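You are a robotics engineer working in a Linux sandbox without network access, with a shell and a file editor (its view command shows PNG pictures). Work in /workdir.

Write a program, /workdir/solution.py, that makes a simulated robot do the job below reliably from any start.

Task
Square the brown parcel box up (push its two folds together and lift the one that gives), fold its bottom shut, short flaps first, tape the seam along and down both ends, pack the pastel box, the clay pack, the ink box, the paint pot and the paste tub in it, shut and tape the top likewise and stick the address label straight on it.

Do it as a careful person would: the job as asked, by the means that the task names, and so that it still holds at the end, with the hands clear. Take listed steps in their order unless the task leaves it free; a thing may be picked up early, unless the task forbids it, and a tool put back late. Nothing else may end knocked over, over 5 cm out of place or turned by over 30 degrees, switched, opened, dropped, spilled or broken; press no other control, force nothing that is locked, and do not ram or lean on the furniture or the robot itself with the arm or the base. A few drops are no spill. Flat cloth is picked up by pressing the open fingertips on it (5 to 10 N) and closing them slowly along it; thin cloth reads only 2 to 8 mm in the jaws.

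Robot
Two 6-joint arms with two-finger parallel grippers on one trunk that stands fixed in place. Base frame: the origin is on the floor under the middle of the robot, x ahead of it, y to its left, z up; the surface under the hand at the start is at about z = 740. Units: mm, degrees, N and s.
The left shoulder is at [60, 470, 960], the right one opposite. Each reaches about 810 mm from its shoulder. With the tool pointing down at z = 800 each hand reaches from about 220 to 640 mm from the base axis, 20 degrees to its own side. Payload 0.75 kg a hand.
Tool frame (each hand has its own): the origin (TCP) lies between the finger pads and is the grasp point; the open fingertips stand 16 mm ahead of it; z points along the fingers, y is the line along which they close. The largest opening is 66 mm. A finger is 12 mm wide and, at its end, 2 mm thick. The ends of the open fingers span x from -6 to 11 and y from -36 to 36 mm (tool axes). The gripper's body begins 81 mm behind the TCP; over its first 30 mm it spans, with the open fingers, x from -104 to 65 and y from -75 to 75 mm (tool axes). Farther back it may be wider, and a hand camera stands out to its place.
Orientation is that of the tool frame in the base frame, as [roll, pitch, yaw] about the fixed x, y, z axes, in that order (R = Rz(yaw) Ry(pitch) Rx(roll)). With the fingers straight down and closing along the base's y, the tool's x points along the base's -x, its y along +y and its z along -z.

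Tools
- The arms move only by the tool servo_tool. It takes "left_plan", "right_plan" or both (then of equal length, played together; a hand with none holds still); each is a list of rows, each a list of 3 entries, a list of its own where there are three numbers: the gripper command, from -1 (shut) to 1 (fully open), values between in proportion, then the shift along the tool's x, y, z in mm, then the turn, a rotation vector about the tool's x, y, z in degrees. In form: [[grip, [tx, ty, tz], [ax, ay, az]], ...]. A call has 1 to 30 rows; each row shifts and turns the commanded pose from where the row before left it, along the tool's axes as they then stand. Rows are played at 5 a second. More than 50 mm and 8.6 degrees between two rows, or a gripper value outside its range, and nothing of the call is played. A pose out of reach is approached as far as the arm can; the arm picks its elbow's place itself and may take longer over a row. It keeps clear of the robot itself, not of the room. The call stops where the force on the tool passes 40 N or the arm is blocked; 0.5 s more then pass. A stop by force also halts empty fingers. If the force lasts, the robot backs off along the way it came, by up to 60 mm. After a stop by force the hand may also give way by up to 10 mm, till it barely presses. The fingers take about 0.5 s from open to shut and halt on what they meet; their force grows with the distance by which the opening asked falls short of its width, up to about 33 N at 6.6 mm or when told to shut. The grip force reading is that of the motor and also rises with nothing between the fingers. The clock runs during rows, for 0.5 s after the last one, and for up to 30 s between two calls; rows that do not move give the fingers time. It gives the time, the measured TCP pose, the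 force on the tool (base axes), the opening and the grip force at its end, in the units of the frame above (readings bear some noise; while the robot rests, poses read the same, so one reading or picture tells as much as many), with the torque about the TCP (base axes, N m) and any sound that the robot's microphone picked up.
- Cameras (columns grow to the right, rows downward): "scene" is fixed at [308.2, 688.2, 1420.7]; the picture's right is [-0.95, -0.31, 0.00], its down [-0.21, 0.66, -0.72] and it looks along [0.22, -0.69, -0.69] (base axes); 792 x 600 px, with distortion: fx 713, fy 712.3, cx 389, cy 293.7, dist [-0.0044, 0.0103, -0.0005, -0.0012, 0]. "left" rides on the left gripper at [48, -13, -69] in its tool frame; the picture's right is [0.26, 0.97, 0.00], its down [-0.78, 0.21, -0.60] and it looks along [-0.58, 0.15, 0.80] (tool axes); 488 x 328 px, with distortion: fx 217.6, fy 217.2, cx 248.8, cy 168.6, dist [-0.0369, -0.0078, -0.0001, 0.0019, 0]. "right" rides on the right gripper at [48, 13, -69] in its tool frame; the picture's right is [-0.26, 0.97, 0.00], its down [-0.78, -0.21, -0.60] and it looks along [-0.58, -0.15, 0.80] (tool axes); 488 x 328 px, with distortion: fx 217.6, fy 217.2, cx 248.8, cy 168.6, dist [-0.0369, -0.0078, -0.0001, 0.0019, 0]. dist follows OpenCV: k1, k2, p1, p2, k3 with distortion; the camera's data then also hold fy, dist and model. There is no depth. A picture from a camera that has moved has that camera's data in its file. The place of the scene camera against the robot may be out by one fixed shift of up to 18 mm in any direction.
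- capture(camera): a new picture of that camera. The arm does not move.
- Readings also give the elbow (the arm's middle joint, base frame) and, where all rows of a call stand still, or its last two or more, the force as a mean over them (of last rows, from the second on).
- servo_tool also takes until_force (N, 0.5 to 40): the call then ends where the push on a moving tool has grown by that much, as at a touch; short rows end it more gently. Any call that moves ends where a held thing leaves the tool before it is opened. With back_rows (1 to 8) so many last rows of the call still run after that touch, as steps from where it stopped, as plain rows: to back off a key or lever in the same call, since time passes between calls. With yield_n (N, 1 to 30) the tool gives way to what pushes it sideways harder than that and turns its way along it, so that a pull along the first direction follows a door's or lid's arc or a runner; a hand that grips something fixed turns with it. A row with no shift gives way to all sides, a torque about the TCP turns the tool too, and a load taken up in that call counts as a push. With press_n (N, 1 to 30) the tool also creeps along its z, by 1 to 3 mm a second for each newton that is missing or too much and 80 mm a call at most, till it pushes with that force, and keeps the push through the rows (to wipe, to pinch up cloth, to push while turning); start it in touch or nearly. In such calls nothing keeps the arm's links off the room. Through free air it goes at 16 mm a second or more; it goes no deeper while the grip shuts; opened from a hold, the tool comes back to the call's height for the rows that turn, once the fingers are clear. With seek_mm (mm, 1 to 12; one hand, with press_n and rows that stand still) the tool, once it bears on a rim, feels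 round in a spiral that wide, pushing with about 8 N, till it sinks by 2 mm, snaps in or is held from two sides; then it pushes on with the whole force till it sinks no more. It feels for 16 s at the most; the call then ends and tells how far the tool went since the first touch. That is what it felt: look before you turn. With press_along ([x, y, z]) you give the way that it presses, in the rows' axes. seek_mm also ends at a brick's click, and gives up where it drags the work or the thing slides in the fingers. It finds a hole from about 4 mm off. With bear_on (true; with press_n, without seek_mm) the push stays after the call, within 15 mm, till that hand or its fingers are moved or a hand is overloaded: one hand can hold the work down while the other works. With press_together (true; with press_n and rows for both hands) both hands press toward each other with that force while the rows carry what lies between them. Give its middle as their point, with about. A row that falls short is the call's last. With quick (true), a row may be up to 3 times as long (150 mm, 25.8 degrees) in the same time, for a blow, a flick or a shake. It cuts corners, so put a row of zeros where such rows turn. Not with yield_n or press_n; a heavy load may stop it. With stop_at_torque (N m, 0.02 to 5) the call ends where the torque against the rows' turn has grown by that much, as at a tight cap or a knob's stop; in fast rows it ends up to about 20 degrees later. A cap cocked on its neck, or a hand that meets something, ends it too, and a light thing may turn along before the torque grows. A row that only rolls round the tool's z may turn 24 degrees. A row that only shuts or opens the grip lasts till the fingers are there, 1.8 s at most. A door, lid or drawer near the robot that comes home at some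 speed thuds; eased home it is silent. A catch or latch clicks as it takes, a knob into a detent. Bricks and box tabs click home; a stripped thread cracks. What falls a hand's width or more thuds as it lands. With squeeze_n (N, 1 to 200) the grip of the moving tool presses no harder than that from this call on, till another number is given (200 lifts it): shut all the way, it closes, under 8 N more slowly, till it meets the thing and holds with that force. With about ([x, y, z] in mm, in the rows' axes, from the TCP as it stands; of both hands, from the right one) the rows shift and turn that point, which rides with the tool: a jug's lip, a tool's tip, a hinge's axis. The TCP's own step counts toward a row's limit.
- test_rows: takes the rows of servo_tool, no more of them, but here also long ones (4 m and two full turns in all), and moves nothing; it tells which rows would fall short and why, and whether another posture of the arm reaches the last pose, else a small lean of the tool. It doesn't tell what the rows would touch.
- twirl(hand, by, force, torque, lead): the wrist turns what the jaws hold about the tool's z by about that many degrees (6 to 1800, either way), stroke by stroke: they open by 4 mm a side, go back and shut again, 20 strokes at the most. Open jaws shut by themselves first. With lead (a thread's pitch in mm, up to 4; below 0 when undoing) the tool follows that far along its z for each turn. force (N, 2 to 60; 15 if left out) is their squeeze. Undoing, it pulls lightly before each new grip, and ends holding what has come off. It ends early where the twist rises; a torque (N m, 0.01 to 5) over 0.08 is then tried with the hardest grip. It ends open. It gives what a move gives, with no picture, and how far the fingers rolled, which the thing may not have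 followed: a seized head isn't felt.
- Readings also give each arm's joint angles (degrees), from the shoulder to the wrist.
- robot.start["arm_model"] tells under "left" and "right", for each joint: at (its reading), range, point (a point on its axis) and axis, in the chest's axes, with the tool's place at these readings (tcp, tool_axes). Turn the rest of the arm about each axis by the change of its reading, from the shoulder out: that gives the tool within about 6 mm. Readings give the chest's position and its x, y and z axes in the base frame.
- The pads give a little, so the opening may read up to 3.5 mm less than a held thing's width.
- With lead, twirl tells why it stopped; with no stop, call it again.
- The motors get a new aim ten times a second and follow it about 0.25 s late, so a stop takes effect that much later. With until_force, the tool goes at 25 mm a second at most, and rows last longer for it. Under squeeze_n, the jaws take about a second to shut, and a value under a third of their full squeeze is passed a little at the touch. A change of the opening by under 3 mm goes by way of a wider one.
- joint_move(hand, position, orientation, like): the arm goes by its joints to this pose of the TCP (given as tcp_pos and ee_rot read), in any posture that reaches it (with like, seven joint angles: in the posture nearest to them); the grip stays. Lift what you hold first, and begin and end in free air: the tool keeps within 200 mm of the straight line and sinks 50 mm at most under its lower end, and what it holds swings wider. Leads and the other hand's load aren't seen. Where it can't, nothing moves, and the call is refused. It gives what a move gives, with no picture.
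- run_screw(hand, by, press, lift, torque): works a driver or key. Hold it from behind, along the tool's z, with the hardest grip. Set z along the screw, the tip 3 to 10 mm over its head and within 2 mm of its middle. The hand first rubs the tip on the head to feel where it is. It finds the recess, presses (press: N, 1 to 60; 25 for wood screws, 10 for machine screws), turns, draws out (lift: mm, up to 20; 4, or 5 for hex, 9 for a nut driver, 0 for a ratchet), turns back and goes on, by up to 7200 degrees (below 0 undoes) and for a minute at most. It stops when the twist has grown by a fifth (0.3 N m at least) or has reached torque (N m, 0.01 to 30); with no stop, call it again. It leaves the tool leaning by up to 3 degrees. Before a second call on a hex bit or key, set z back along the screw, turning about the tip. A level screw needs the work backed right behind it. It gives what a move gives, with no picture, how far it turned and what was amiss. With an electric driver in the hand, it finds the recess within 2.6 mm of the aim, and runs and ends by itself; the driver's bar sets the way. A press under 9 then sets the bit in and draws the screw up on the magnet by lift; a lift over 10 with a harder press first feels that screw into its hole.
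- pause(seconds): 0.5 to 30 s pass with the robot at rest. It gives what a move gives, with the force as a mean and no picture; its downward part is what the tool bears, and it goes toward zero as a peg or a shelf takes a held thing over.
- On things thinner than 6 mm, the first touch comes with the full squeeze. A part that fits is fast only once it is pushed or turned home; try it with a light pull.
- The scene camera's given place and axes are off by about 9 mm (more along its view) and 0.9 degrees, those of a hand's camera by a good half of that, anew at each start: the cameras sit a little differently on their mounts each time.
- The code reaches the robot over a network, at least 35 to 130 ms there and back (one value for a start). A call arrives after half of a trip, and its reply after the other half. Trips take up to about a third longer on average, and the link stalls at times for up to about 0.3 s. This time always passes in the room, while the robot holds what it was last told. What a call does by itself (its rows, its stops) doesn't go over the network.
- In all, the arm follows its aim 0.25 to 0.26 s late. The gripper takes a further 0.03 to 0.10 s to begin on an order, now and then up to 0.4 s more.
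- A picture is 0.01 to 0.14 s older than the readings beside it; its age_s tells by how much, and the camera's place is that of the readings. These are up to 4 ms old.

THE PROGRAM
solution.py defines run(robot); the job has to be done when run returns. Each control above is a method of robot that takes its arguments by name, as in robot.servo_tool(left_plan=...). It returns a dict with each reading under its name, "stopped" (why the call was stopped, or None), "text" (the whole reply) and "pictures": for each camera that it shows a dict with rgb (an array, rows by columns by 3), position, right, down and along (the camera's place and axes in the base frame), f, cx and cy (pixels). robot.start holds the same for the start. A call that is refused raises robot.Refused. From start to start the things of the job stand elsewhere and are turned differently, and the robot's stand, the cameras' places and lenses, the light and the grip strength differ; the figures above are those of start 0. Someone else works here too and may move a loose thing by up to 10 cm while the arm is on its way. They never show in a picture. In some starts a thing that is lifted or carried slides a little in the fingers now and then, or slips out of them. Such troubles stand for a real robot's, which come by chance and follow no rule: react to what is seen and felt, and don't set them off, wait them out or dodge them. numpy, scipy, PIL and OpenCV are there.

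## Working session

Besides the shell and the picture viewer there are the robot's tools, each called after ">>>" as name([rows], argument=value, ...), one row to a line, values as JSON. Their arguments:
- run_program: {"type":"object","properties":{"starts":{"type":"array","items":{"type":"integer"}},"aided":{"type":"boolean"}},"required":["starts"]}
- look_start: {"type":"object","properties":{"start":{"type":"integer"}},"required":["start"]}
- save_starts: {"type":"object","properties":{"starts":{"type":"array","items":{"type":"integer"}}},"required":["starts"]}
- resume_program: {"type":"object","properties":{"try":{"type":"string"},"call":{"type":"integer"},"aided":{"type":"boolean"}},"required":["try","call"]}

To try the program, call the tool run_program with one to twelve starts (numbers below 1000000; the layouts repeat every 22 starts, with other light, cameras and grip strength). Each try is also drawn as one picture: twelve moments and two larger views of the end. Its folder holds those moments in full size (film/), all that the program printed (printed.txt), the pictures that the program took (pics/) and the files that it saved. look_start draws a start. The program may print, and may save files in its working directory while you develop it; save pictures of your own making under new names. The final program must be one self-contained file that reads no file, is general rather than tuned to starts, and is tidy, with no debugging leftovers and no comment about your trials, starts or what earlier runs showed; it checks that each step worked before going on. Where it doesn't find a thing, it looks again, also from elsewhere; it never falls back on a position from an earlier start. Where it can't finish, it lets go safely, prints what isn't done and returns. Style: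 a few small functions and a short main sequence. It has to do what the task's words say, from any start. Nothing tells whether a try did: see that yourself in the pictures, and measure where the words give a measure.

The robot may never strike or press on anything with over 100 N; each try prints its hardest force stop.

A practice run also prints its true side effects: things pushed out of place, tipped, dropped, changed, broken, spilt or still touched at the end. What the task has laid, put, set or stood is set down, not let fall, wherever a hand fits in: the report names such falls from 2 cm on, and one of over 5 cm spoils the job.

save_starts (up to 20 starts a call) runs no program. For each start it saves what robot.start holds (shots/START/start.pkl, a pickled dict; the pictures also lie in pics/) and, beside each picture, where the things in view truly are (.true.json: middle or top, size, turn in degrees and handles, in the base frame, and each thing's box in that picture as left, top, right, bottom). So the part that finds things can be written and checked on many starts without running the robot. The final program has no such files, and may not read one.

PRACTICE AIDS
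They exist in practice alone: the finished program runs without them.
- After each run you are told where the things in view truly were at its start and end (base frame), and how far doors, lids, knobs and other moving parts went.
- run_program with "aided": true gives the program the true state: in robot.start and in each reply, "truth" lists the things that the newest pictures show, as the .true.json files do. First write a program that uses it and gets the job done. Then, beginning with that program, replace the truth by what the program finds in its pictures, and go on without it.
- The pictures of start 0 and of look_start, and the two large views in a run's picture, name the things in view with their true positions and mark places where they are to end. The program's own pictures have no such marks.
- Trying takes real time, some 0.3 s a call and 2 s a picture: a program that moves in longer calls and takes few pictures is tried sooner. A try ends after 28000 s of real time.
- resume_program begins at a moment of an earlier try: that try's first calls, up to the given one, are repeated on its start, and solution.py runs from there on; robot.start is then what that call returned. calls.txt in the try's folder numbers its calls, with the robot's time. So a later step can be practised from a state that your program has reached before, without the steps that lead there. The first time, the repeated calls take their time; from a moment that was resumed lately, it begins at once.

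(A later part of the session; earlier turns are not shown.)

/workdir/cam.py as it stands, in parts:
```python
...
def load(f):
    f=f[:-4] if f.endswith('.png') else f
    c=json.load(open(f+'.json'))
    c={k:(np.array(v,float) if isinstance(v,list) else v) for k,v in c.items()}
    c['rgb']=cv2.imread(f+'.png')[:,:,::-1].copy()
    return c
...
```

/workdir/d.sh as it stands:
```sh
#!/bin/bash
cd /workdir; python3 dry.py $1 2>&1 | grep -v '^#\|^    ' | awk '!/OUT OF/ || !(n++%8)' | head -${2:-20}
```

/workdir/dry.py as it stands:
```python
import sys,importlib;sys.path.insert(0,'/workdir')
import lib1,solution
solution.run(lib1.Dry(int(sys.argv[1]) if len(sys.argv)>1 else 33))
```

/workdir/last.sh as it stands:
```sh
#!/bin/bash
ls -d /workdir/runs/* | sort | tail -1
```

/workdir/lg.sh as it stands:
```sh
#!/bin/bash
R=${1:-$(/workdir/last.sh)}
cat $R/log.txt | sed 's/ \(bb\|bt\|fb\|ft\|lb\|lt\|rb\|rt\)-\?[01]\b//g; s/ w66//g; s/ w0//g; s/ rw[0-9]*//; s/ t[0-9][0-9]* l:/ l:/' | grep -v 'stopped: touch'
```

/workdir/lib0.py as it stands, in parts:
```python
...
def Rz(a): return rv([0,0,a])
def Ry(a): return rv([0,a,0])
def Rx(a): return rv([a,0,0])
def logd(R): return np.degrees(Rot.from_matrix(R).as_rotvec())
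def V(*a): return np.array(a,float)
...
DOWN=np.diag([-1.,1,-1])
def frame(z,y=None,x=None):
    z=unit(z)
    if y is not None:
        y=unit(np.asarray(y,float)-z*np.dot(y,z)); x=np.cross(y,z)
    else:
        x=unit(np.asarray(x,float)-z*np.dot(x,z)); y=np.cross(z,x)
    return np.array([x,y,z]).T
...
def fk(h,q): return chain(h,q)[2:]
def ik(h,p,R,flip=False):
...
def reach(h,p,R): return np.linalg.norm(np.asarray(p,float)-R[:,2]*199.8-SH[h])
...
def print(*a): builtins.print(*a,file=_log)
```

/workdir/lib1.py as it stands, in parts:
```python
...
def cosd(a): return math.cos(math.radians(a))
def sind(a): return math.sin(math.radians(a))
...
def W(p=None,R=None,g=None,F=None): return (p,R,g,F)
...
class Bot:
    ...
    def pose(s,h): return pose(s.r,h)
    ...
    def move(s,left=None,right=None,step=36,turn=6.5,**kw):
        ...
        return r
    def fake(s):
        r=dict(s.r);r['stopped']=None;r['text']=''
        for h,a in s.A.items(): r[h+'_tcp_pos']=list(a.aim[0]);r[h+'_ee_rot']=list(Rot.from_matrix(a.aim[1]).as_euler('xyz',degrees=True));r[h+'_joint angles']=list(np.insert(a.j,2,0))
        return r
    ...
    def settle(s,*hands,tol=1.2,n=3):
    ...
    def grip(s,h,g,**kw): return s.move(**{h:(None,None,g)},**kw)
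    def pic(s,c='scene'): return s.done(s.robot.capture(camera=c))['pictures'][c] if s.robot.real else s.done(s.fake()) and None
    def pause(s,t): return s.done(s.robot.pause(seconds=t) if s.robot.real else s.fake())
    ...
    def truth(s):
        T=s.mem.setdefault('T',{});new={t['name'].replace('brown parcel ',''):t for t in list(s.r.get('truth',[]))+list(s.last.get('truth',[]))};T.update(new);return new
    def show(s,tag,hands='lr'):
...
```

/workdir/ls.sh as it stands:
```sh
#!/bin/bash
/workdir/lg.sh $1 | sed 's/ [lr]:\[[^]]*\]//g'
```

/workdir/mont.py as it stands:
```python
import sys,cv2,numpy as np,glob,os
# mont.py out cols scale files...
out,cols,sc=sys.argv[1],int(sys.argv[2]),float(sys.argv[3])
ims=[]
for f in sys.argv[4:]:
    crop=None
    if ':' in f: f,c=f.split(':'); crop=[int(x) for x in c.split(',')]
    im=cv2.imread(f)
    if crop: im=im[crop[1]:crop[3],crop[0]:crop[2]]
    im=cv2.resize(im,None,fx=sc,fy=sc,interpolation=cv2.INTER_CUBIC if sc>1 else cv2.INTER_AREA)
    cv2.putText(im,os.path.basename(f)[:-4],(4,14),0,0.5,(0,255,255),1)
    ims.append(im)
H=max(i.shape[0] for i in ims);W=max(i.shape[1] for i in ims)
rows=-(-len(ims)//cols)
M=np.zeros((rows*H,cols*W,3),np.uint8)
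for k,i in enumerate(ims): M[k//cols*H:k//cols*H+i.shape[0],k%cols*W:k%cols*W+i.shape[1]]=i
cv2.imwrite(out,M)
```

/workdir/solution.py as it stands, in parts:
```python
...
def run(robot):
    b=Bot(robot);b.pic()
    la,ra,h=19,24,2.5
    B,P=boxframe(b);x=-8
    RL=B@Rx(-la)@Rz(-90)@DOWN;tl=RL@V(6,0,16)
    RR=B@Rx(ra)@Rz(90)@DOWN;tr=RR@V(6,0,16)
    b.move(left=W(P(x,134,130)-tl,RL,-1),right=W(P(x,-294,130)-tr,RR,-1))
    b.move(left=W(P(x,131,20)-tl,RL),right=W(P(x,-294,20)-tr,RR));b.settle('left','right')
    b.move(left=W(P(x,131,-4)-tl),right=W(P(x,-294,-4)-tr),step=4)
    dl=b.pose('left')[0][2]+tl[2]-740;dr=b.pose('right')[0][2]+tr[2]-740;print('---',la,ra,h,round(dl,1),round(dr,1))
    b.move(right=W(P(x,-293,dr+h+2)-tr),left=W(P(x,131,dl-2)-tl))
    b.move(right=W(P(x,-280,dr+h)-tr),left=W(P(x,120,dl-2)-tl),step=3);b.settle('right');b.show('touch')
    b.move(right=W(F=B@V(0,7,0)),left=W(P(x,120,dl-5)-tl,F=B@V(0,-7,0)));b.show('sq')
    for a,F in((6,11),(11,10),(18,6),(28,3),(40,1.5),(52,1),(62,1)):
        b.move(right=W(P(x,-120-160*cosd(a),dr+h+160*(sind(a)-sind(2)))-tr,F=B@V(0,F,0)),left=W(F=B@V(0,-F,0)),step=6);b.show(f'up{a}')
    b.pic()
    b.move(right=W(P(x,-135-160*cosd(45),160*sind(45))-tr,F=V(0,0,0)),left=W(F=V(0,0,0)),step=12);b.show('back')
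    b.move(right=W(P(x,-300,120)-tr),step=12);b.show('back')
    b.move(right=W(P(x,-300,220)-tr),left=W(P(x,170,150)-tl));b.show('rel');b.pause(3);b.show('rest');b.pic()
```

>>> run_program(starts=[33], aided=true)

```text
start 33: the program ran to its end; ended at 38 s after 25 calls; force stops 0; side effects: none; picture: runs/035_start33/film.png
truly, at the start (base frame, mm): brown parcel box middle [465.0, -25.0, 742.0], turned -90.0 degrees; pastel box middle [524.0, 411.0, 757.0], turned 19.0 degrees; brown parcel box inside top [425.0, -25.0, 823.0], turned -90.0 degrees; clay pack middle [508.0, 320.0, 760.0], turned 19.0 degrees; ink box middle [529.0, 243.0, 773.0], turned 19.0 degrees; paint pot middle [607.0, 355.0, 769.0], turned 109.0 degrees; paste tub middle [619.0, 274.0, 764.0], turned 109.0 degrees; address label middle [679.0, -180.0, 815.0], turned -90.0 degrees; goods tray middle [550.0, 335.0, 745.0], turned 19.0 degrees; brown parcel box front bottom flap middle [379.0, -25.0, 742.0], turned to 0.0 degrees (shut 90.0, open 0.0); brown parcel box left bottom flap middle [383.0, 5.0, 748.0], turned to 0.0 degrees (shut 90.0, open 0.0); brown parcel box back bottom flap middle [379.0, -185.0, 751.0], turned to 0.0 degrees (shut 90.0, open 0.0); brown parcel box right bottom flap middle [383.0, -215.0, 745.0], turned to -0.0 degrees (shut 90.0, open 0.0); brown parcel box left wall middle [465.0, 5.0, 748.0], turned to 2.0 degrees (shut 90.0, open 0.0); brown parcel box back wall middle [465.0, -185.0, 751.0], turned to 178.0 degrees (shut 90.0, open 0.0); brown parcel box right wall middle [465.0, -215.0, 745.0], turned to 2.0 degrees (shut 90.0, open 0.0)
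truly, at the end (base frame, mm): brown parcel box middle [472.0, 14.0, 742.0], turned -92.0 degrees; pastel box middle [524.0, 411.0, 757.0], turned 19.0 degrees; brown parcel box inside top [432.0, 15.0, 823.0], turned -92.0 degrees; clay pack middle [508.0, 320.0, 760.0], turned 19.0 degrees; ink box middle [529.0, 243.0, 773.0], turned 19.0 degrees; paint pot middle [607.0, 355.0, 769.0], turned 109.0 degrees; paste tub middle [619.0, 274.0, 764.0], turned 109.0 degrees; address label middle [679.0, -180.0, 815.0], turned -90.0 degrees; brown parcel box left wall middle [473.0, 44.0, 748.0], turned to 2.0 degrees (shut 90.0, open 0.0); brown parcel box left bottom flap middle [391.0, 47.0, 748.0], turned to 0.0 degrees (shut 90.0, open 0.0); brown parcel box left top flap middle [555.0, 41.0, 748.0], turned to 0.1 degrees (shut 90.0, open 0.0); brown parcel box front bottom flap middle [386.0, 17.0, 742.0], turned to 0.0 degrees (shut 90.0, open 0.0); red tape gun middle [496.0, -390.0, 769.0], turned 0.0 degrees; brown parcel box front top flap middle [558.0, 10.0, 742.0], turned to 0.0 degrees (shut 90.0, open 0.0); goods tray middle [550.0, 335.0, 745.0], turned 19.0 degrees; brown parcel box right wall middle [464.0, -176.0, 745.0], turned to 2.0 degrees (shut 90.0, open 0.0)
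truly, parts that move: brown parcel box front bottom flap turns from 90 (shut) to 0 (open) degrees: 0 at the start, 0 to 0 on the way, 0 at the end; brown parcel box left bottom flap turns from 90 (shut) to 0 (open) degrees: 0 at the start, 0 to 0 on the way, 0 at the end; brown parcel box back bottom flap turns from 90 (shut) to 0 (open) degrees: 0 at the start, 0 to 0 on the way, 0 at the end; brown parcel box right bottom flap turns from 90 (shut) to 0 (open) degrees: -0 at the start, -0 to -0 on the way, -0 at the end; brown parcel box left wall turns from 90 (shut) to 0 (open) degrees: 2 at the start, 2 to 2 on the way, 2 at the end; brown parcel box back wall turns from 90 (shut) to 0 (open) degrees: 178 at the start, 178 to 178 on the way, 178 at the end; brown parcel box right wall turns from 90 (shut) to 0 (open) degrees: 2 at the start, 2 to 2 on the way, 2 at the end; brown parcel box right top flap turns from 90 (shut) to 0 (open) degrees: -0 at the start, -0 to -0 on the way, -0 at the end
```

```bash
cd /workdir; ./ls.sh
```

```text
--- 19 24 2.5 -0.8 1.2
#11 touch e[3 -2 5] F[-5 4 2] e[0 1 0] F[4 2 -2] | box[465 -24 742] y-90 t0 lw2
#12 sq e[4 -9 11] F[-4 11 7] e[2 4 2] F[3 -9 -3] | box[466 -23 742] y-90 t0 lw2
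#13 up6 e[-23 -47 16] F[-1 1 2] e[-12 38 7] F[4 2 -3] | box[464 -7 742] y-91 t0 lw2
#14 up11 e[-21 -45 16] F[-2 2 1] e[-12 37 8] F[3 0 -3] | box[464 -7 742] y-91 t0 lw2
#15 up18 e[-13 -35 14] F[-4 1 4] e[-6 25 6] F[0 0 -3] | box[464 -6 742] y-91 t0 lw2
#16 up28 e[-12 -33 14] F[-1 -5 7] e[-2 12 5] F[0 0 -3] | box[465 -5 742] y-91 t0 lw2
#17 up40 e[-11 -30 13] F[-2 -3 8] e[0 7 4] F[1 1 -4] | box[466 -2 742] y-91 t0 lw2
#18 up52 e[-8 -27 14] F[-4 -2 7] e[0 5 5] F[1 0 -3] | box[469 1 742] y-92 t0 lw2
#19 up62 e[-7 -27 14] F[-4 -2 7] e[0 4 6] F[0 1 -3] | box[469 2 742] y-92 t0 lw2
#21 back e[-5 -23 13] F[-4 -1 8] e[2 3 7] F[4 2 1] | box[471 5 742] y-92 t0 lw2
#22 back e[-5 -23 14] F[-4 -2 8] e[1 2 4] F[5 0 -1] | box[471 5 742] y-92 t0 lw2
#23 rel e[1 0 5] F[0 0 -2] e[0 1 4] F[0 0 -2] | box[472 14 742] y-92 t0 lw2
#24 rest e[1 -1 7] F[1 0 -3] e[1 1 6] F[1 1 -3] | box[472 14 742] y-92 t0 lw2
```

```bash
cd /workdir; python3 - <<'E'
s=open('solution.py').read()
a=s.index("    b.move(left=W(P(x,131,20)");e=s.index("    b.pic()\n    b.move(right=W(P(x,-135")
s=s[:a]+'''    b.move(left=W(P(x,126,20)-tl,RL),right=W(P(x,-294,20)-tr,RR));b.settle('left','right')
    b.move(left=W(P(x,126,-8)-tl),right=W(P(x,-294,-4)-tr),step=4)
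    dl=b.pose('left')[0][2]+tl[2]-740;dr=b.pose('right')[0][2]+tr[2]-740;print('---',la,ra,h,round(dl,1),round(dr,1));b.show('down')
    b.move(right=W(P(x,-293,dr+h+2)-tr))
    b.move(right=W(P(x,-275,dr+h)-tr),step=3);b.settle('right');b.show('touch')
    b.move(right=W(F=B@V(0,7,-1)),left=W(F=B@V(0,-6,-3)));b.show('sq')
    for a,F in((6,11),(11,10),(18,6),(28,3),(40,1.5),(52,1),(62,1)):
        b.move(right=W(P(x,-115-160*cosd(a),dr+h+160*(sind(a)-sind(2)))-tr,F=B@V(0,F,0)),left=W(F=B@V(0,1-F,-F/2)),step=6);b.show(f'up{a}')
'''+s[e:]
open('solution.py','w').write(s)
E
./d.sh
```

```text
--- 19 24 2.5 -8.0 -4.0
```

>>> resume_program(try="035_start33", call=0, aided=true)

```text
refused: call: 1 to 25 in that try
```

```bash
cd /workdir; ./ls.sh
```

```text
--- 19 24 2.5 -0.8 1.2
#11 touch e[3 -2 5] F[-5 4 2] e[0 1 0] F[4 2 -2] | box[465 -24 742] y-90 t0 lw2
#12 sq e[4 -9 11] F[-4 11 7] e[2 4 2] F[3 -9 -3] | box[466 -23 742] y-90 t0 lw2
#13 up6 e[-23 -47 16] F[-1 1 2] e[-12 38 7] F[4 2 -3] | box[464 -7 742] y-91 t0 lw2
#14 up11 e[-21 -45 16] F[-2 2 1] e[-12 37 8] F[3 0 -3] | box[464 -7 742] y-91 t0 lw2
#15 up18 e[-13 -35 14] F[-4 1 4] e[-6 25 6] F[0 0 -3] | box[464 -6 742] y-91 t0 lw2
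#16 up28 e[-12 -33 14] F[-1 -5 7] e[-2 12 5] F[0 0 -3] | box[465 -5 742] y-91 t0 lw2
#17 up40 e[-11 -30 13] F[-2 -3 8] e[0 7 4] F[1 1 -4] | box[466 -2 742] y-91 t0 lw2
#18 up52 e[-8 -27 14] F[-4 -2 7] e[0 5 5] F[1 0 -3] | box[469 1 742] y-92 t0 lw2
#19 up62 e[-7 -27 14] F[-4 -2 7] e[0 4 6] F[0 1 -3] | box[469 2 742] y-92 t0 lw2
#21 back e[-5 -23 13] F[-4 -1 8] e[2 3 7] F[4 2 1] | box[471 5 742] y-92 t0 lw2
#22 back e[-5 -23 14] F[-4 -2 8] e[1 2 4] F[5 0 -1] | box[471 5 742] y-92 t0 lw2
#23 rel e[1 0 5] F[0 0 -2] e[0 1 4] F[0 0 -2] | box[472 14 742] y-92 t0 lw2
#24 rest e[1 -1 7] F[1 0 -3] e[1 1 6] F[1 1 -3] | box[472 14 742] y-92 t0 lw2
```

>>> run_program(starts=[33], aided=true)

```text
start 33: the program ran to its end; ended at 40 s after 26 calls; force stops 0; side effects: none; picture: runs/036_start33/film.png
truly, at the start (base frame, mm): brown parcel box middle [465.0, -25.0, 742.0], turned -90.0 degrees; pastel box middle [524.0, 411.0, 757.0], turned 19.0 degrees; brown parcel box inside top [425.0, -25.0, 823.0], turned -90.0 degrees; clay pack middle [508.0, 320.0, 760.0], turned 19.0 degrees; ink box middle [529.0, 243.0, 773.0], turned 19.0 degrees; paint pot middle [607.0, 355.0, 769.0], turned 109.0 degrees; paste tub middle [619.0, 274.0, 764.0], turned 109.0 degrees; address label middle [679.0, -180.0, 815.0], turned -90.0 degrees; goods tray middle [550.0, 335.0, 745.0], turned 19.0 degrees; brown parcel box front bottom flap middle [379.0, -25.0, 742.0], turned to 0.0 degrees (shut 90.0, open 0.0); brown parcel box left bottom flap middle [383.0, 5.0, 748.0], turned to 0.0 degrees (shut 90.0, open 0.0); brown parcel box back bottom flap middle [379.0, -185.0, 751.0], turned to 0.0 degrees (shut 90.0, open 0.0); brown parcel box right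 bottom flap middle [383.0, -215.0, 745.0], turned to -0.0 degrees (shut 90.0, open 0.0); brown parcel box left wall middle [465.0, 5.0, 748.0], turned to 2.0 degrees (shut 90.0, open 0.0); brown parcel box back wall middle [465.0, -185.0, 751.0], turned to 178.0 degrees (shut 90.0, open 0.0); brown parcel box right wall middle [465.0, -215.0, 745.0], turned to 2.0 degrees (shut 90.0, open 0.0)
truly, at the end (base frame, mm): brown parcel box middle [468.0, -22.0, 742.0], turned -91.0 degrees; pastel box middle [524.0, 411.0, 757.0], turned 19.0 degrees; brown parcel box inside top [429.0, -22.0, 823.0], turned -91.0 degrees; clay pack middle [508.0, 320.0, 760.0], turned 19.0 degrees; ink box middle [529.0, 243.0, 773.0], turned 19.0 degrees; paint pot middle [607.0, 355.0, 769.0], turned 109.0 degrees; paste tub middle [619.0, 274.0, 764.0], turned 109.0 degrees; address label middle [679.0, -180.0, 815.0], turned -90.0 degrees; brown parcel box left wall middle [469.0, 10.0, 764.0], turned to 13.2 degrees (shut 90.0, open 0.0); brown parcel box left bottom flap middle [386.0, 12.0, 764.0], turned to 0.0 degrees (shut 90.0, open 0.0); brown parcel box left top flap middle [551.0, 9.0, 764.0], turned to 0.0 degrees (shut 90.0, open 0.0); red tape gun middle [496.0, -390.0, 769.0], turned 0.0 degrees; brown parcel box back wall middle [466.0, -178.0, 782.0], turned to 166.8 degrees (shut 90.0, open 0.0); brown parcel box right wall middle [466.0, -211.0, 760.0], turned to 13.2 degrees (shut 90.0, open 0.0); brown parcel box front bottom flap middle [382.0, -21.0, 742.0], turned to 0.0 degrees (shut 90.0, open 0.0); brown parcel box front top flap middle [555.0, -24.0, 742.0], turned to 0.0 degrees (shut 90.0, open 0.0)
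truly, parts that move: brown parcel box front bottom flap turns from 90 (shut) to 0 (open) degrees: 0 at the start, 0 to 0 on the way, 0 at the end; brown parcel box left bottom flap turns from 90 (shut) to 0 (open) degrees: 0 at the start, 0 to 0 on the way, 0 at the end; brown parcel box back bottom flap turns from 90 (shut) to 0 (open) degrees: 0 at the start, 0 to 0 on the way, 0 at the end; brown parcel box right bottom flap turns from 90 (shut) to 0 (open) degrees: -0 at the start, -0 to -0 on the way, -0 at the end; brown parcel box left wall turns from 90 (shut) to 0 (open) degrees: 2 at the start, 2 to 59.5 on the way, 13.2 at the end; brown parcel box back wall turns from 90 (shut) to 0 (open) degrees: 178 at the start, 120.5 to 178 on the way, 166.8 at the end; brown parcel box right wall turns from 90 (shut) to 0 (open) degrees: 2 at the start, 2 to 59.5 on the way, 13.2 at the end; brown parcel box right top flap turns from 90 (shut) to 0 (open) degrees: -0 at the start, -0 to -0 on the way, -0 at the end
```

```bash
cd /workdir; ./ls.sh
```

```text
--- 19 24 2.5 -1.1 0.6
#7 down e[0 0 7] F[-10 11 14] e[-2 1 5] F[-13 -6 18] | box[465 -25 742] y-90 t0 lw2
#12 touch e[0 -1 7] F[-8 7 12] e[0 0 0] F[-4 -1 2] | box[466 -19 742] y-90 t0 lw2
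#13 sq e[4 -4 7] F[-5 13 13] e[1 2 1] F[-3 -9 2] | box[468 -20 742] y-91 t0 lw2
#14 up6 e[4 -4 7] F[-4 19 15] e[2 2 3] F[1 -17 -3] | box[469 -20 742] y-91 t0 lw6
#15 up11 e[4 -4 7] F[-2 16 13] e[5 2 6] F[1 -12 -1] | box[470 -20 742] y-90 t0 lw13
#16 up18 e[4 -4 7] F[-4 10 17] e[3 2 4] F[1 -8 -3] | box[469 -21 742] y-91 t0 lw19
#17 up28 e[4 -4 7] F[-1 3 11] e[4 -4 3] F[0 -5 -2] | box[469 -21 748] y-90 t3 lw21
#18 up40 e[4 -4 7] F[-2 2 11] e[5 -5 3] F[0 -4 -2] | box[469 -22 746] y-90 t2 lw34
#19 up52 e[4 -4 7] F[0 1 9] e[3 -3 4] F[1 -2 -3] | box[469 -22 744] y-91 t1 lw49
#20 up62 e[4 -4 7] F[-1 0 8] e[4 -2 8] F[-1 -4 -1] | box[468 -23 745] y-91 t1 lw59
#22 back e[4 -4 7] F[-3 4 7] e[2 2 6] F[6 2 -1] | box[468 -22 742] y-91 t0 lw13
#23 back e[4 -5 7] F[-3 3 8] e[1 2 4] F[5 0 -2] | box[468 -22 742] y-91 t0 lw13
#24 rel e[2 0 5] F[1 -1 -2] e[0 1 4] F[-1 0 -3] | box[468 -22 742] y-91 t0 lw13
#25 rest e[2 0 7] F[2 -1 -3] e[1 1 6] F[0 1 -2] | box[468 -22 742] y-91 t0 lw13
```

```bash
cd /workdir; cat > common.py <<'E'
from lib1 import *
def boxframe(b,default=(425,-25,823,-90)):
    t=b.truth().get('box inside') or b.mem['T']['box inside'] if b.robot.real else dict(top=default[:3],yaw=default[3])
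    B=Rz(t['yaw']+90);O=V(*t['top'][:2],740)+B@V(40,0,0)
    return B,(lambda x,y,z:O+B@V(x,y,z))
E
cat > solution.py <<'E'
import sys,time; sys.path.insert(0,'/workdir')
from common import *
def run(robot):
    b=Bot(robot,('036_start33',26))
    B,P=boxframe(b);x=-8
    RL=B@Rz(-22)@Ry(-48)@DOWN;tl=RL@V(6,0,16)
    RR=B@Rx(24)@Rz(90)@DOWN;tr=RR@V(-6,0,16)
    b.move(left=W(P(-150,-30,130)-tl,RL),right=W(P(x,-290,60)-tr,RR))
    b.move(left=W(P(-140,-50,30)-tl),right=W(P(x,-282,20)-tr));b.settle('left','right')
    b.move(left=[W(P(-114,-60,12)-tl),W(P(-112,-60,-6)-tl,F=V(0,0,-3))],step=6);b.show('pin');b.pic('left')
    def fold(a):
        if a<=80: return P(x,-112-160*cosd(a)-3,3+160*sind(a)-20)-tr
        return P(x,-110-140*cosd(a)-3.4*sind(a),3.4+140*sind(a)-3.4*cosd(a))-tr
    b.move(right=W(fold(13),F=B@V(0,4,0)),step=6);b.show('touch')
    for a,F in((25,3),(40,2),(60,1.5),(80,1),(100,1),(112,1)):
        b.move(right=W(fold(a),F=B@V(0,F,0)),step=10);b.show(f'up{a}')
    for a in (118,124):
        b.move(right=W(fold(60),F=V(0,0,0)),step=15);b.show('back')
        b.move(right=[W(fold(90)),W(fold(a),F=B@V(0,1,0))],step=15);b.show(f'up{a}')
    b.move(right=[W(fold(95),F=V(0,0,0)),W(fold(60))],step=15);b.show('back');b.pause(5);b.show('wait')
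    b.move(right=W(P(x,-260,220)-tr),left=[W(P(-116,-60,15)-tl,F=V(0,0,0)),W(P(-160,-40,60)-tl)],step=20);b.show('rel');b.pic('left');b.pic()
E
./d.sh
```

```text
  WARN #29 {'left table': (-1, 10)}
  WARN #44 {'left table': (-1, 0)}
```

>>> resume_program(try="036_start33", call=26, aided=true)

```text
start 33: the program ran to its end; ended at 84 s after 22 calls; force stops 0; side effects: none; picture: runs/037_start33/film.png
truly, at the start (base frame, mm): brown parcel box middle [465.0, -25.0, 742.0], turned -90.0 degrees; pastel box middle [524.0, 411.0, 757.0], turned 19.0 degrees; brown parcel box inside top [425.0, -25.0, 823.0], turned -90.0 degrees; clay pack middle [508.0, 320.0, 760.0], turned 19.0 degrees; ink box middle [529.0, 243.0, 773.0], turned 19.0 degrees; paint pot middle [607.0, 355.0, 769.0], turned 109.0 degrees; paste tub middle [619.0, 274.0, 764.0], turned 109.0 degrees; address label middle [679.0, -180.0, 815.0], turned -90.0 degrees; goods tray middle [550.0, 335.0, 745.0], turned 19.0 degrees; brown parcel box front bottom flap middle [379.0, -25.0, 742.0], turned to 0.0 degrees (shut 90.0, open 0.0); brown parcel box left bottom flap middle [383.0, 5.0, 748.0], turned to 0.0 degrees (shut 90.0, open 0.0); brown parcel box back bottom flap middle [379.0, -185.0, 751.0], turned to 0.0 degrees (shut 90.0, open 0.0); brown parcel box right bottom flap middle [383.0, -215.0, 745.0], turned to -0.0 degrees (shut 90.0, open 0.0); brown parcel box left wall middle [465.0, 5.0, 748.0], turned to 2.0 degrees (shut 90.0, open 0.0); brown parcel box back wall middle [465.0, -185.0, 751.0], turned to 178.0 degrees (shut 90.0, open 0.0); brown parcel box right wall middle [465.0, -215.0, 745.0], turned to 2.0 degrees (shut 90.0, open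 0.0)
truly, at the end (base frame, mm): brown parcel box middle [477.0, -19.0, 742.0], turned -88.0 degrees; pastel box middle [524.0, 411.0, 757.0], turned 19.0 degrees; clay pack middle [508.0, 320.0, 760.0], turned 19.0 degrees; ink box middle [529.0, 243.0, 773.0], turned 19.0 degrees; paint pot middle [607.0, 355.0, 769.0], turned 109.0 degrees; paste tub middle [619.0, 274.0, 764.0], turned 109.0 degrees; address label middle [679.0, -180.0, 815.0], turned -90.0 degrees; brown parcel box back bottom flap middle [394.0, -105.0, 881.0], turned to 1.6 degrees (shut 90.0, open 0.0); brown parcel box front bottom flap middle [391.0, -22.0, 742.0], turned to 0.0 degrees (shut 90.0, open 0.0); brown parcel box left bottom flap middle [392.0, 48.0, 813.0], turned to 0.0 degrees (shut 90.0, open 0.0); brown parcel box right bottom flap middle [401.0, -175.0, 811.0], turned to -0.0 degrees (shut 90.0, open 0.0); brown parcel box back wall middle [481.0, -102.0, 882.0], turned to 121.5 degrees (shut 90.0, open 0.0); brown parcel box left wall middle [475.0, 51.0, 813.0], turned to 58.5 degrees (shut 90.0, open 0.0); brown parcel box right wall middle [483.0, -172.0, 811.0], turned to 58.5 degrees (shut 90.0, open 0.0); brown parcel box right top flap middle [566.0, -169.0, 811.0], turned to -0.0 degrees (shut 90.0, open 0.0); red tape gun middle [496.0, -390.0, 769.0], turned 0.0 degrees
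truly, parts that move: brown parcel box front bottom flap turns from 90 (shut) to 0 (open) degrees: 0 at the start, -0.1 to 0 on the way, 0 at the end; brown parcel box left bottom flap turns from 90 (shut) to 0 (open) degrees: 0 at the start, 0 to 0 on the way, 0 at the end; brown parcel box back bottom flap turns from 90 (shut) to 0 (open) degrees: 0 at the start, -0.5 to 7.8 on the way, 1.6 at the end; brown parcel box right bottom flap turns from 90 (shut) to 0 (open) degrees: -0 at the start, -0 to -0 on the way, -0 at the end; brown parcel box left wall turns from 90 (shut) to 0 (open) degrees: 2 at the start, 2 to 60.1 on the way, 58.5 at the end; brown parcel box back wall turns from 90 (shut) to 0 (open) degrees: 178 at the start, 59.4 to 178 on the way, 121.5 at the end; brown parcel box right wall turns from 90 (shut) to 0 (open) degrees: 2 at the start, 2 to 120.6 on the way, 58.5 at the end; brown parcel box right top flap turns from 90 (shut) to 0 (open) degrees: -0 at the start, -0 to -0 on the way, -0 at the end
```

```bash
cd /workdir; ./ls.sh; P=$(./last.sh)/pics; python3 mont.py v/a.png 3 1 $(ls $P/*_left.png | tail -2) $(ls $P/*_scene.png | tail -1 | sed 's/$/:100,150,588,478/')
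```

```text
  WARN #27 {'left fast': (0, 8)}
  WARN #31 {'left table': (-1, 10)}
#31 pin e[2 -7 12] F[-3 7 14] e[-1 -1 -1] F[0 0 0] | box[477 -25 742] y-90 t0
#33 touch e[2 -7 12] F[-4 5 14] e[1 5 2] F[-4 -6 3] | box[476 -24 742] y-89 t0
#34 up25 e[2 -7 12] F[-2 4 12] e[2 5 4] F[0 -2 -3] | box[476 -23 742] y-89 t0
#35 up40 e[3 -7 12] F[-2 3 11] e[2 3 3] F[-1 -2 -2] | box[476 -23 742] y-89 t0
#36 up60 e[3 -7 12] F[-2 2 12] e[2 2 5] F[0 -2 -4] | box[476 -21 742] y-89 t0
#37 up80 e[4 -7 13] F[-1 3 12] e[4 -2 6] F[-6 -6 1] | box[476 -19 742] y-88 t0 bb5
#38 up100 e[3 -7 13] F[-3 3 11] e[5 -2 8] F[-5 -5 1] | box[477 -19 742] y-88 t0 bb8
#39 up112 e[3 -7 13] F[-2 3 11] e[3 1 10] F[-5 -4 0] | box[477 -19 742] y-88 t0 bb3
#40 back e[4 -8 13] F[0 1 11] e[1 2 5] F[6 2 -1] | box[477 -19 742] y-88 t0 bb3
#41 up118 e[4 -8 13] F[-2 1 11] e[1 2 9] F[-5 -6 0] | box[477 -19 742] y-88 t0 bb2
#42 back e[4 -8 13] F[-1 1 9] e[2 2 6] F[6 2 -2] | box[477 -19 742] y-88 t0 bb2
#43 up124 e[4 -8 13] F[0 1 11] e[1 2 10] F[-5 -5 -1] | box[477 -19 742] y-88 t0 bb2
#44 back e[4 -8 13] F[-1 1 11] e[1 1 6] F[6 2 -1] | box[477 -19 742] y-88 t0 bb2
#45 wait e[4 -8 13] F[0 1 12] e[1 1 6] F[4 1 -2] | box[477 -19 742] y-88 t0 bb2
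  WARN #46 {'left table': (-1, 0)}
#46 rel e[2 -2 6] F[2 -6 -3] e[1 0 6] F[1 1 -3] | box[477 -19 742] y-88 t0 bb2 lw58
```

View /workdir/v/a.png

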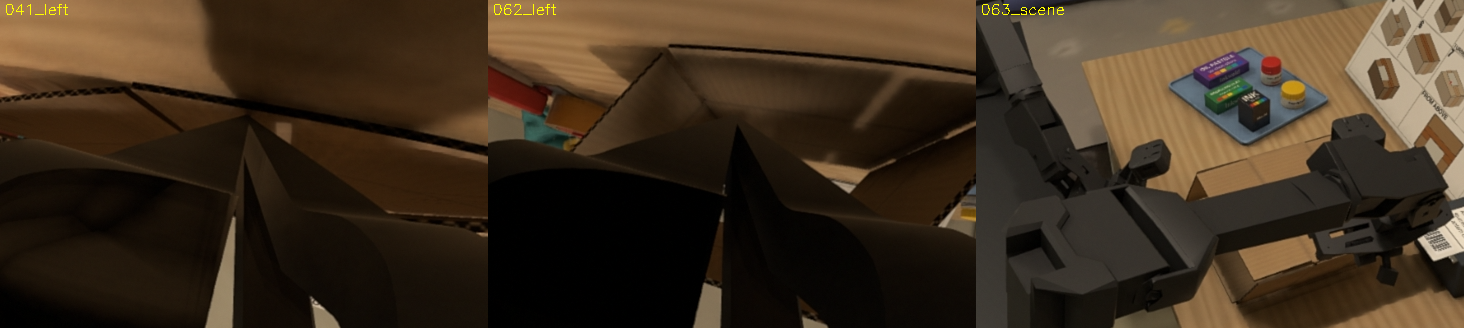

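```bash
cd /workdir; cat >> common.py <<'E'
def flapgrips(C,Q,th,splay=0,p=15,x=-98,s=12,g=None):
    out={}
    S=Q@Rx(90-th)
    for h,k in(('left',1),('right',-1)):
        T=S@Rz(-k*splay)
        out[h]=W(V(*C)+Q@V(0,k*110,0)+S@V(-42,k*1.7,s)+T@V(x+42,0,0),T@Ry(p-90)@DOWN,g)
    return out
def path(f,a,b,n):
    ws=[f(*[u+(v-u)*k/n for u,v in zip(a,b)]) for k in range(1,n+1)]
    return {h:[w[h] for w in ws] for h in ws[0]}
def ang(b,k='left wall'):
    T=b.truth()
    if k=='left wall':
        for n,f in(('left wall',0),('right wall',0),('back wall',1)):
            if 'box '+n in T: return 180-T['box '+n]['now'] if f else T['box '+n]['now']
    return T.get('box '+k,{}).get('now')
E
cat > solution.py <<'E'
import sys,time; sys.path.insert(0,'/workdir')
from common import *
def run(robot):
    b=Bot(robot,('037_start33',48))
    B,P=boxframe(b,(437,-19,823,-88));th=58.5
    C=P(0,-80*cosd(th),3.4+80*sind(th))
    G=flapgrips(C,B,th,x=-175,g=1)
    b.move(right=W(P(-120,-260,240)))
    b.move(left=W(G['left'][0]+V(0,0,70),G['left'][1],1),right=W(G['right'][0]+V(0,0,100),G['right'][1],1))
    G=flapgrips(C,B,th,x=-150,g=.4);b.move(**G)
    b.move(**flapgrips(C,B,th),step=12);b.settle('left','right');b.show('in')
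    b.move(left=W(g=-1),right=W(g=-1));b.pic();b.show('grip')
    f=lambda x,y,z,yaw,tilt,th,sp:flapgrips(V(x,y,z),Rz(yaw)@Ry(tilt),th,sp)
    a0=(*C,2,0,th,0);a1=(450,-20,930,0,0,th,0);a2=(430,-20,915,0,50,90,5);a3=(420,-20,890,0,90,70,20);a4=(420,-20,866,0,90,70,10)
    b.move(**path(f,a0,a1,6));b.show('lift')
    b.move(**path(f,a1,a2,10));b.show('tilt')
    b.move(**path(f,a2,a3,10));b.show('up');b.move(**path(f,a3,a4,5));b.show('down')
    b.move(left=W(g=.4),right=W(g=.4));b.pic();b.show('open');print(ang(b))
E
./d.sh
```

```text
  WARN #50 {'right fast': (-22, 10), 'right J4': (-83, 18)}
  WARN #51 {'right J4': (-83, 0), 'left stand': (-21, 3), 'right stand': (-23, 3)}
  WARN #52 {'left stand': (-21, 1), 'right J4': (-72, 0), 'right stand': (-23, 0)}
  WARN #53 {'left stand': (-10, 0), 'right J4': (-63, 0), 'right stand': (-12, 0)}
  WARN #55 {'left stand': (-10, 0), 'right J4': (-84, 6), 'right stand': (-12, 0)}
  WARN #56 {'right J4': (-168, 10)}
  WARN #57 {'right J4': (-213, 10)}
  WARN #58 {'right J4': (-213, 0)}
  WARN #59 {'right J4': (-206, 0)}
58.5
```

```bash
cd /workdir; cat > t.py <<'E'
from common import *
import builtins;print=builtins.print
f=lambda x,y,z,yaw,tilt,th,sp,p=20:flapgrips(V(x,y,z),Rz(yaw)@Ry(tilt),th,sp,p)
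for a in((477,-60,811,0,0,58,0),(450,-20,930,0,0,58,0),(450,-20,930,0,0,157,0),(430,-20,915,0,50,58,5),(430,-20,915,0,50,90,5),(430,-20,915,0,50,157,5),(420,-20,866,0,90,90,15)):
    G=f(*a)
    print(a)
    for h in G:
        p,R=G[h][:2];q=ik(h,p,R);print('   ',h[0],(p-200*R[:,2]).round(),q.round(),ik(h,p,R,True)[3:].round(),round(reach(h,p,R)))
S=pickle.load(open('runs/037_start33/state.pkl','rb'))[48];print(S[0]['left'].j,S[0]['right'].j)
E
python3 t.py
```

```text
(477, -60, 811, 0, 0, 58, 0)
    l [191.   9. 880.] [ 74.  52.  85. -82.  74. 101.] [ 98. -74. -79.] 486
    r [ 191. -214.  878.] [  63.   35.  132. -124.   66. -157.] [ 56. -66.  23.] 299
(450, -20, 930, 0, 0, 58, 0)
    l [164.  49. 999.] [ 76.  30.  99. -79.  77.  94.] [101. -77. -86.] 436
    r [ 164. -174.  997.] [  71.   14.  128. -104.   58.  176.] [ 76. -58.  -4.] 316
(450, -20, 930, 0, 0, 157, 0)
    l [164. 165. 960.] [  71.   22.  127. -119.   65. -139.] [ 61. -65.  41.] 323
    r [164. -57. 963.] [ 76.  34. 102. -82.  88.  67.] [  98.  -88. -113.] 426
(430, -20, 915, 0, 50, 58, 5)
    l [ 308.   67. 1185.] [ 58.  24.  71. -21.  80.  30.] [ 159.  -80. -150.] 524
    r [ 290. -192. 1169.] [ 50.   3. 104. -13.  46.  83.] [167. -46. -97.] 417
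(430, -20, 915, 0, 50, 90, 5)
    l [ 308.  113. 1185.] [ 55.  16.  83. -15.  66.  57.] [ 165.  -66. -123.] 490
    r [ 308. -153. 1185.] [ 52.  10.  92. -14.  63.  54.] [ 166.  -63. -126.] 461
(430, -20, 915, 0, 50, 157, 5)
    l [ 255.  173. 1140.] [ 57.   4. 109. -31.  33. 136.] [149. -33. -44.] 398
    r [ 287.  -65. 1167.] [ 61.  22.  77. -32.  84.   3.] [ 148.  -84. -177.] 508
(420, -20, 866, 0, 90, 90, 15)
    l [ 500.  155. 1144.] [36. 41. 50. 24. 97. 34.] [-156.  -97. -146.] 572
    r [ 500. -195. 1144.] [32. 35. 60. 23. 94. 29.] [-157.  -94. -151.] 551
[ 77.5  42.8  86.7 -68.2  40.7 105.4] [ 13.6  11.5  95.4  25.   68.6 -83.7]
```

```bash
cd /workdir; python3 - <<'E'
s=open('lib1.py').read()
s=s.replace("    def fake(s):",'''    def go(s,**tg):
        Q={h:(s.A[h].q,ik(h,t[0],t[1])) for h,t in tg.items()}
        for h,(a,e) in Q.items():
            if e is None: print('OUT OF REACH go',h,tg[h][0]);return
        n=2
        while True:
            P={h:[fk(h,a+(e-a)*k/n) for k in range(n+1)] for h,(a,e) in Q.items()}
            w=max(max(np.linalg.norm(u[0]-v[0])/42,np.linalg.norm(logd(u[1].T@v[1]))/7.6) for p in P.values() for u,v in zip(p,p[1:]))
            w=max(w,max(np.abs(e-a).max()/n/12 for a,e in Q.values()))
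            if w<=1: break
            n=max(n+1,int(n*w))
        return s.move(**{h:[W(*x,tg[h][2]) for x in P[h][1:]] for h in P},step=43,turn=7.7)
    def fake(s):''')
open('lib1.py','w').write(s)
s=open('common.py').read()
s=s.replace("p=15,","p=22,").replace("T@Ry(p-90)@DOWN,g)","T@Ry(p-90)@DOWN@Rz(90-90*k),g)")
open('common.py','w').write(s)
s=open('solution.py').read()
s=s.replace("b.move(left=W(G['left'][0]+V(0,0,70),G['left'][1],1),right=W(G['right'][0]+V(0,0,100),G['right'][1],1))","b.go(left=W(G['left'][0]+V(0,0,70),G['left'][1],1),right=W(G['right'][0]+V(0,0,120),G['right'][1],1))").replace("P(-120,-260,240)","P(-160,-260,240)").replace("x=-175","x=-165").replace("x=-150","x=-148")
open('solution.py','w').write(s)
E
./d.sh
```

```text
  WARN #51 {'right stand': (-81, 4), 'left stand': (-6, 4)}
  WARN #52 {'left stand': (-6, 0), 'right stand': (-81, 0)}
OUT OF REACH left [438.4 105.5 984.6] 608.3134947730156
58.5
```

```bash
cd /workdir; sed -i 's/@DOWN@Rz(90-90\*k),g)/@DOWN,g)/; s/p=22,/p=26,/' common.py; cat > t.py <<'E'
from common import *
import builtins;print=builtins.print
f=lambda x,y,z,yaw,tilt,th,sp,p=26,xx=-98:flapgrips(V(x,y,z),Rz(yaw)@Ry(tilt),th,sp,p,xx)
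for a in((477,-60,811,0,0,58,10,26,-150),(477,-60,811,0,0,58,10),(430,-90,811,0,0,50,10,26,-150),(450,-20,900,0,15,58,10),(420,-20,866,0,90,90,20),(400,-20,866,0,90,60,20)):
    G=f(*a)
    print(a)
    for h in G:
        p,R=G[h][:2];q=ik(h,p,R);print('   ',h[0],(p-200*R[:,2]).round(),q.round(),round(reach(h,p,R)))
E
python3 t.py
```

```text
(477, -60, 811, 0, 0, 58, 10, 26, -150)
    l [152.  41. 923.] [ 78.  41.  98. -75.  66.  98.] 440
    r [ 152. -267.  868.] [  66.   36.  144. -137.   73. -147.] 241
(477, -60, 811, 0, 0, 58, 10)
    l [203.  33. 918.] [ 72.  44.  92. -78.  63.  95.] 461
    r [ 203. -259.  873.] [  56.   35.  138. -145.   68. -151.] 269
(430, -90, 811, 0, 0, 50, 10, 26, -150)
    l [105.  -4. 921.] [ 85.  46.  87. -67.  76.  87.] 478
    r [ 105. -304.  854.] [  75.   41.  152. -131.   85. -129.] 202
(450, -20, 900, 0, 15, 58, 10)
    l [ 213.   73. 1074.] [ 69.  21.  98. -55.  62.  67.] 440
    r [ 201. -219. 1031.] [  61.    5.  133. -110.   32.  172.] 297
(420, -20, 866, 0, 90, 90, 20)
    l [ 520.  172. 1130.] [ 33.  43.  49.  30. 100.  30.] 573
    r [ 520. -212. 1130.] [29. 37. 59. 29. 98. 25.] 553
(400, -20, 866, 0, 90, 60, 20)Traceback (most recent call last):
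  File "/workdir/t.py", line 8, in <module>
    p,R=G[h][:2];q=ik(h,p,R);print('   ',h[0],(p-200*R[:,2]).round(),q.round(),round(reach(h,p,R)))
                                                                     ^^^^^^^
AttributeError: 'NoneType' object has no attribute 'round'
```

```bash
cd /workdir; cat >> common.py <<'E'
def backgrip(C,Q,th,yaw,bend,roll,x=-100,y=-45,back=0,g=None):
    """C tube centre, Q lying->world"""
    T=Q@Ry(bend);H=V(*C)+Q@V(-46,-80*cosd(th),80*sind(th)+1.7)
    z=V(cosd(yaw),sind(yaw),0)
    return W(H+T@(V(x+46,y,0)-back*z),T@frame(z,y=roll*Z),g)
def slerp(A,B,t): return A@rv(logd(A.T@B)*t)
E
cat > t.py <<'E'
from common import *
import builtins;print=builtins.print
Q1=np.array([-Z,X,-Y]).T
for yaw in (0,30,55):
  for bend in (20,):
    for roll in (1,-1):
        print(yaw,bend,roll)
        for t,C in((0,(477,-60,811)),(.33,(460,-60,900)),(.66,(440,-60,910)),(1,(420,-50,866))):
            p,R,_,_=backgrip(C,slerp(np.eye(3),Q1,t),58,yaw,bend,roll);q=ik('right',p,R);print('   ',(p-200*R[:,2]).round(),q.round(),round(reach('right',p,R)))
E
python3 t.py
```

```text
0 20 1
    [ 192. -147.  967.] [  68.   24.  121.  -96.   61. -128.] 349
    [ 226. -121. 1134.] [  65.   10.  102.  -49.   64. -150.] 424
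    [ 283. -147. 1194.] [  55.    7.   93.  -17.   69. -147.] 457
    [ 333. -206. 1151.] [  44.    7.  102.   17.   58. -143.] 424
0 20 -1
    [ 192. -147.  967.] [ 68.  24. 121. -96.  61.  52.] 349
    [ 226. -121. 1134.] [ 65.  10. 102. -49.  64.  30.] 424
    [ 283. -147. 1194.] [ 55.   7.  93. -17.  69.  33.] 457
    [ 333. -206. 1151.] [ 44.   7. 102.  17.  58.  37.] 424
30 20 1
    [ 217. -247.  958.] [  55.   17.  138. -151.   50.  -92.] 273
    [ 200. -209. 1085.] [  62.   -1.  127.  -91.   35. -113.] 322
    [ 208. -192. 1139.] [  62.   -3.  118.  -53.   40. -113.] 362
    [ 233. -197. 1126.] [ 58.  -1. 118. -28.  34. -97.] 363
30 20 -1
    [ 217. -247.  958.] [  55.   17.  138. -151.   50.   88.] 273
    [ 200. -209. 1085.] [ 62.  -1. 127. -91.  35.  67.] 322
    [ 208. -192. 1139.] [ 62.  -3. 118. -53.  40.  67.] 362
    [ 233. -197. 1126.] [ 58.  -1. 118. -28.  34.  83.] 363
55 20 1
    [ 272. -311.  938.] [ 37.  21. 139. 157.  60. -66.] 266
    [ 212. -270. 1025.] [  53.    1.  140. -160.   43.  -53.] 260
    [ 173. -221. 1065.] [  65.   -2.  133. -111.   43.  -56.] 293
    [ 169. -177. 1071.] [ 70.   3. 125. -79.  45. -42.] 331
55 20 -1
    [ 272. -311.  938.] [ 37.  21. 139. 157.  60. 114.] 266
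    [ 212. -270. 1025.] [  53.    1.  140. -160.   43.  127.] 260
    [ 173. -221. 1065.] [  65.   -2.  133. -111.   43.  124.] 293
    [ 169. -177. 1071.] [ 70.   3. 125. -79.  45. 138.] 331
```

```bash
cd /workdir; cat > solution.py <<'E'
import sys,time; sys.path.insert(0,'/workdir')
from common import *
def run(robot):
    b=Bot(robot,('037_start33',48))
    B,P=boxframe(b,(437,-19,823,-88));th=58.5
    C=P(0,-80*cosd(th),3.4+80*sind(th))
    g=lambda C,Q,bend=20,**k:backgrip(C,Q,th,10,bend,-1,y=0,**k)
    b.move(right=W(P(-130,-260,240)),left=W(P(-160,60,200)))
    w=g(C,B,back=55,g=1)
    b.go(right=W(w[0]+V(0,0,50),w[1],1),left=W(V(330,250,930),frame([.6,-1,-.5],y=[1,1,0]),1))
    b.move(right=W(w[0]-V(0,0,20)));b.move(right=W(g(C,B)[0]-V(0,0,18)),step=12);b.show('in');b.pic('right')
    b.move(right=g(C,B),step=5);b.grip('right',-1);b.pic('left');b.show('grip')
    Q1=np.array([-Z,X,-Y]).T
    b.move(right=g(C+V(-10,0,50),B));b.show('lift')
    for t,c in((.33,(460,-60,925)),(.66,(440,-60,930)),(1,(430,-50,900))):
        b.move(right=[g(c,slerp(B,Q1,t))],turn=4);b.show(f'{t}');print(b.truth().get('box'))
    b.pic('left');b.pic()
    b.move(right=g((430,-50,863),Q1,bend=5),step=5);b.show('down');print(b.truth().get('box'))
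    b.grip('right',.6);b.show('open');b.move(right=g((430,-50,863),Q1,bend=5,back=70));b.pic('left');b.show('out');print(b.truth().get('box'))
E
./d.sh
```

```text
{'name': 'brown parcel box', 'centre': [477.0, -19.0, 742.0], 'size': [220.0, 91.0, 4.0], 'yaw': -88.0, 'tilt': 0, 'foot_top_z': [740.0, 743.0]}
{'name': 'brown parcel box', 'centre': [477.0, -19.0, 742.0], 'size': [220.0, 91.0, 4.0], 'yaw': -88.0, 'tilt': 0, 'foot_top_z': [740.0, 743.0]}
{'name': 'brown parcel box', 'centre': [477.0, -19.0, 742.0], 'size': [220.0, 91.0, 4.0], 'yaw': -88.0, 'tilt': 0, 'foot_top_z': [740.0, 743.0]}
{'name': 'brown parcel box', 'centre': [477.0, -19.0, 742.0], 'size': [220.0, 91.0, 4.0], 'yaw': -88.0, 'tilt': 0, 'foot_top_z': [740.0, 743.0]}
{'name': 'brown parcel box', 'centre': [477.0, -19.0, 742.0], 'size': [220.0, 91.0, 4.0], 'yaw': -88.0, 'tilt': 0, 'foot_top_z': [740.0, 743.0]}
```

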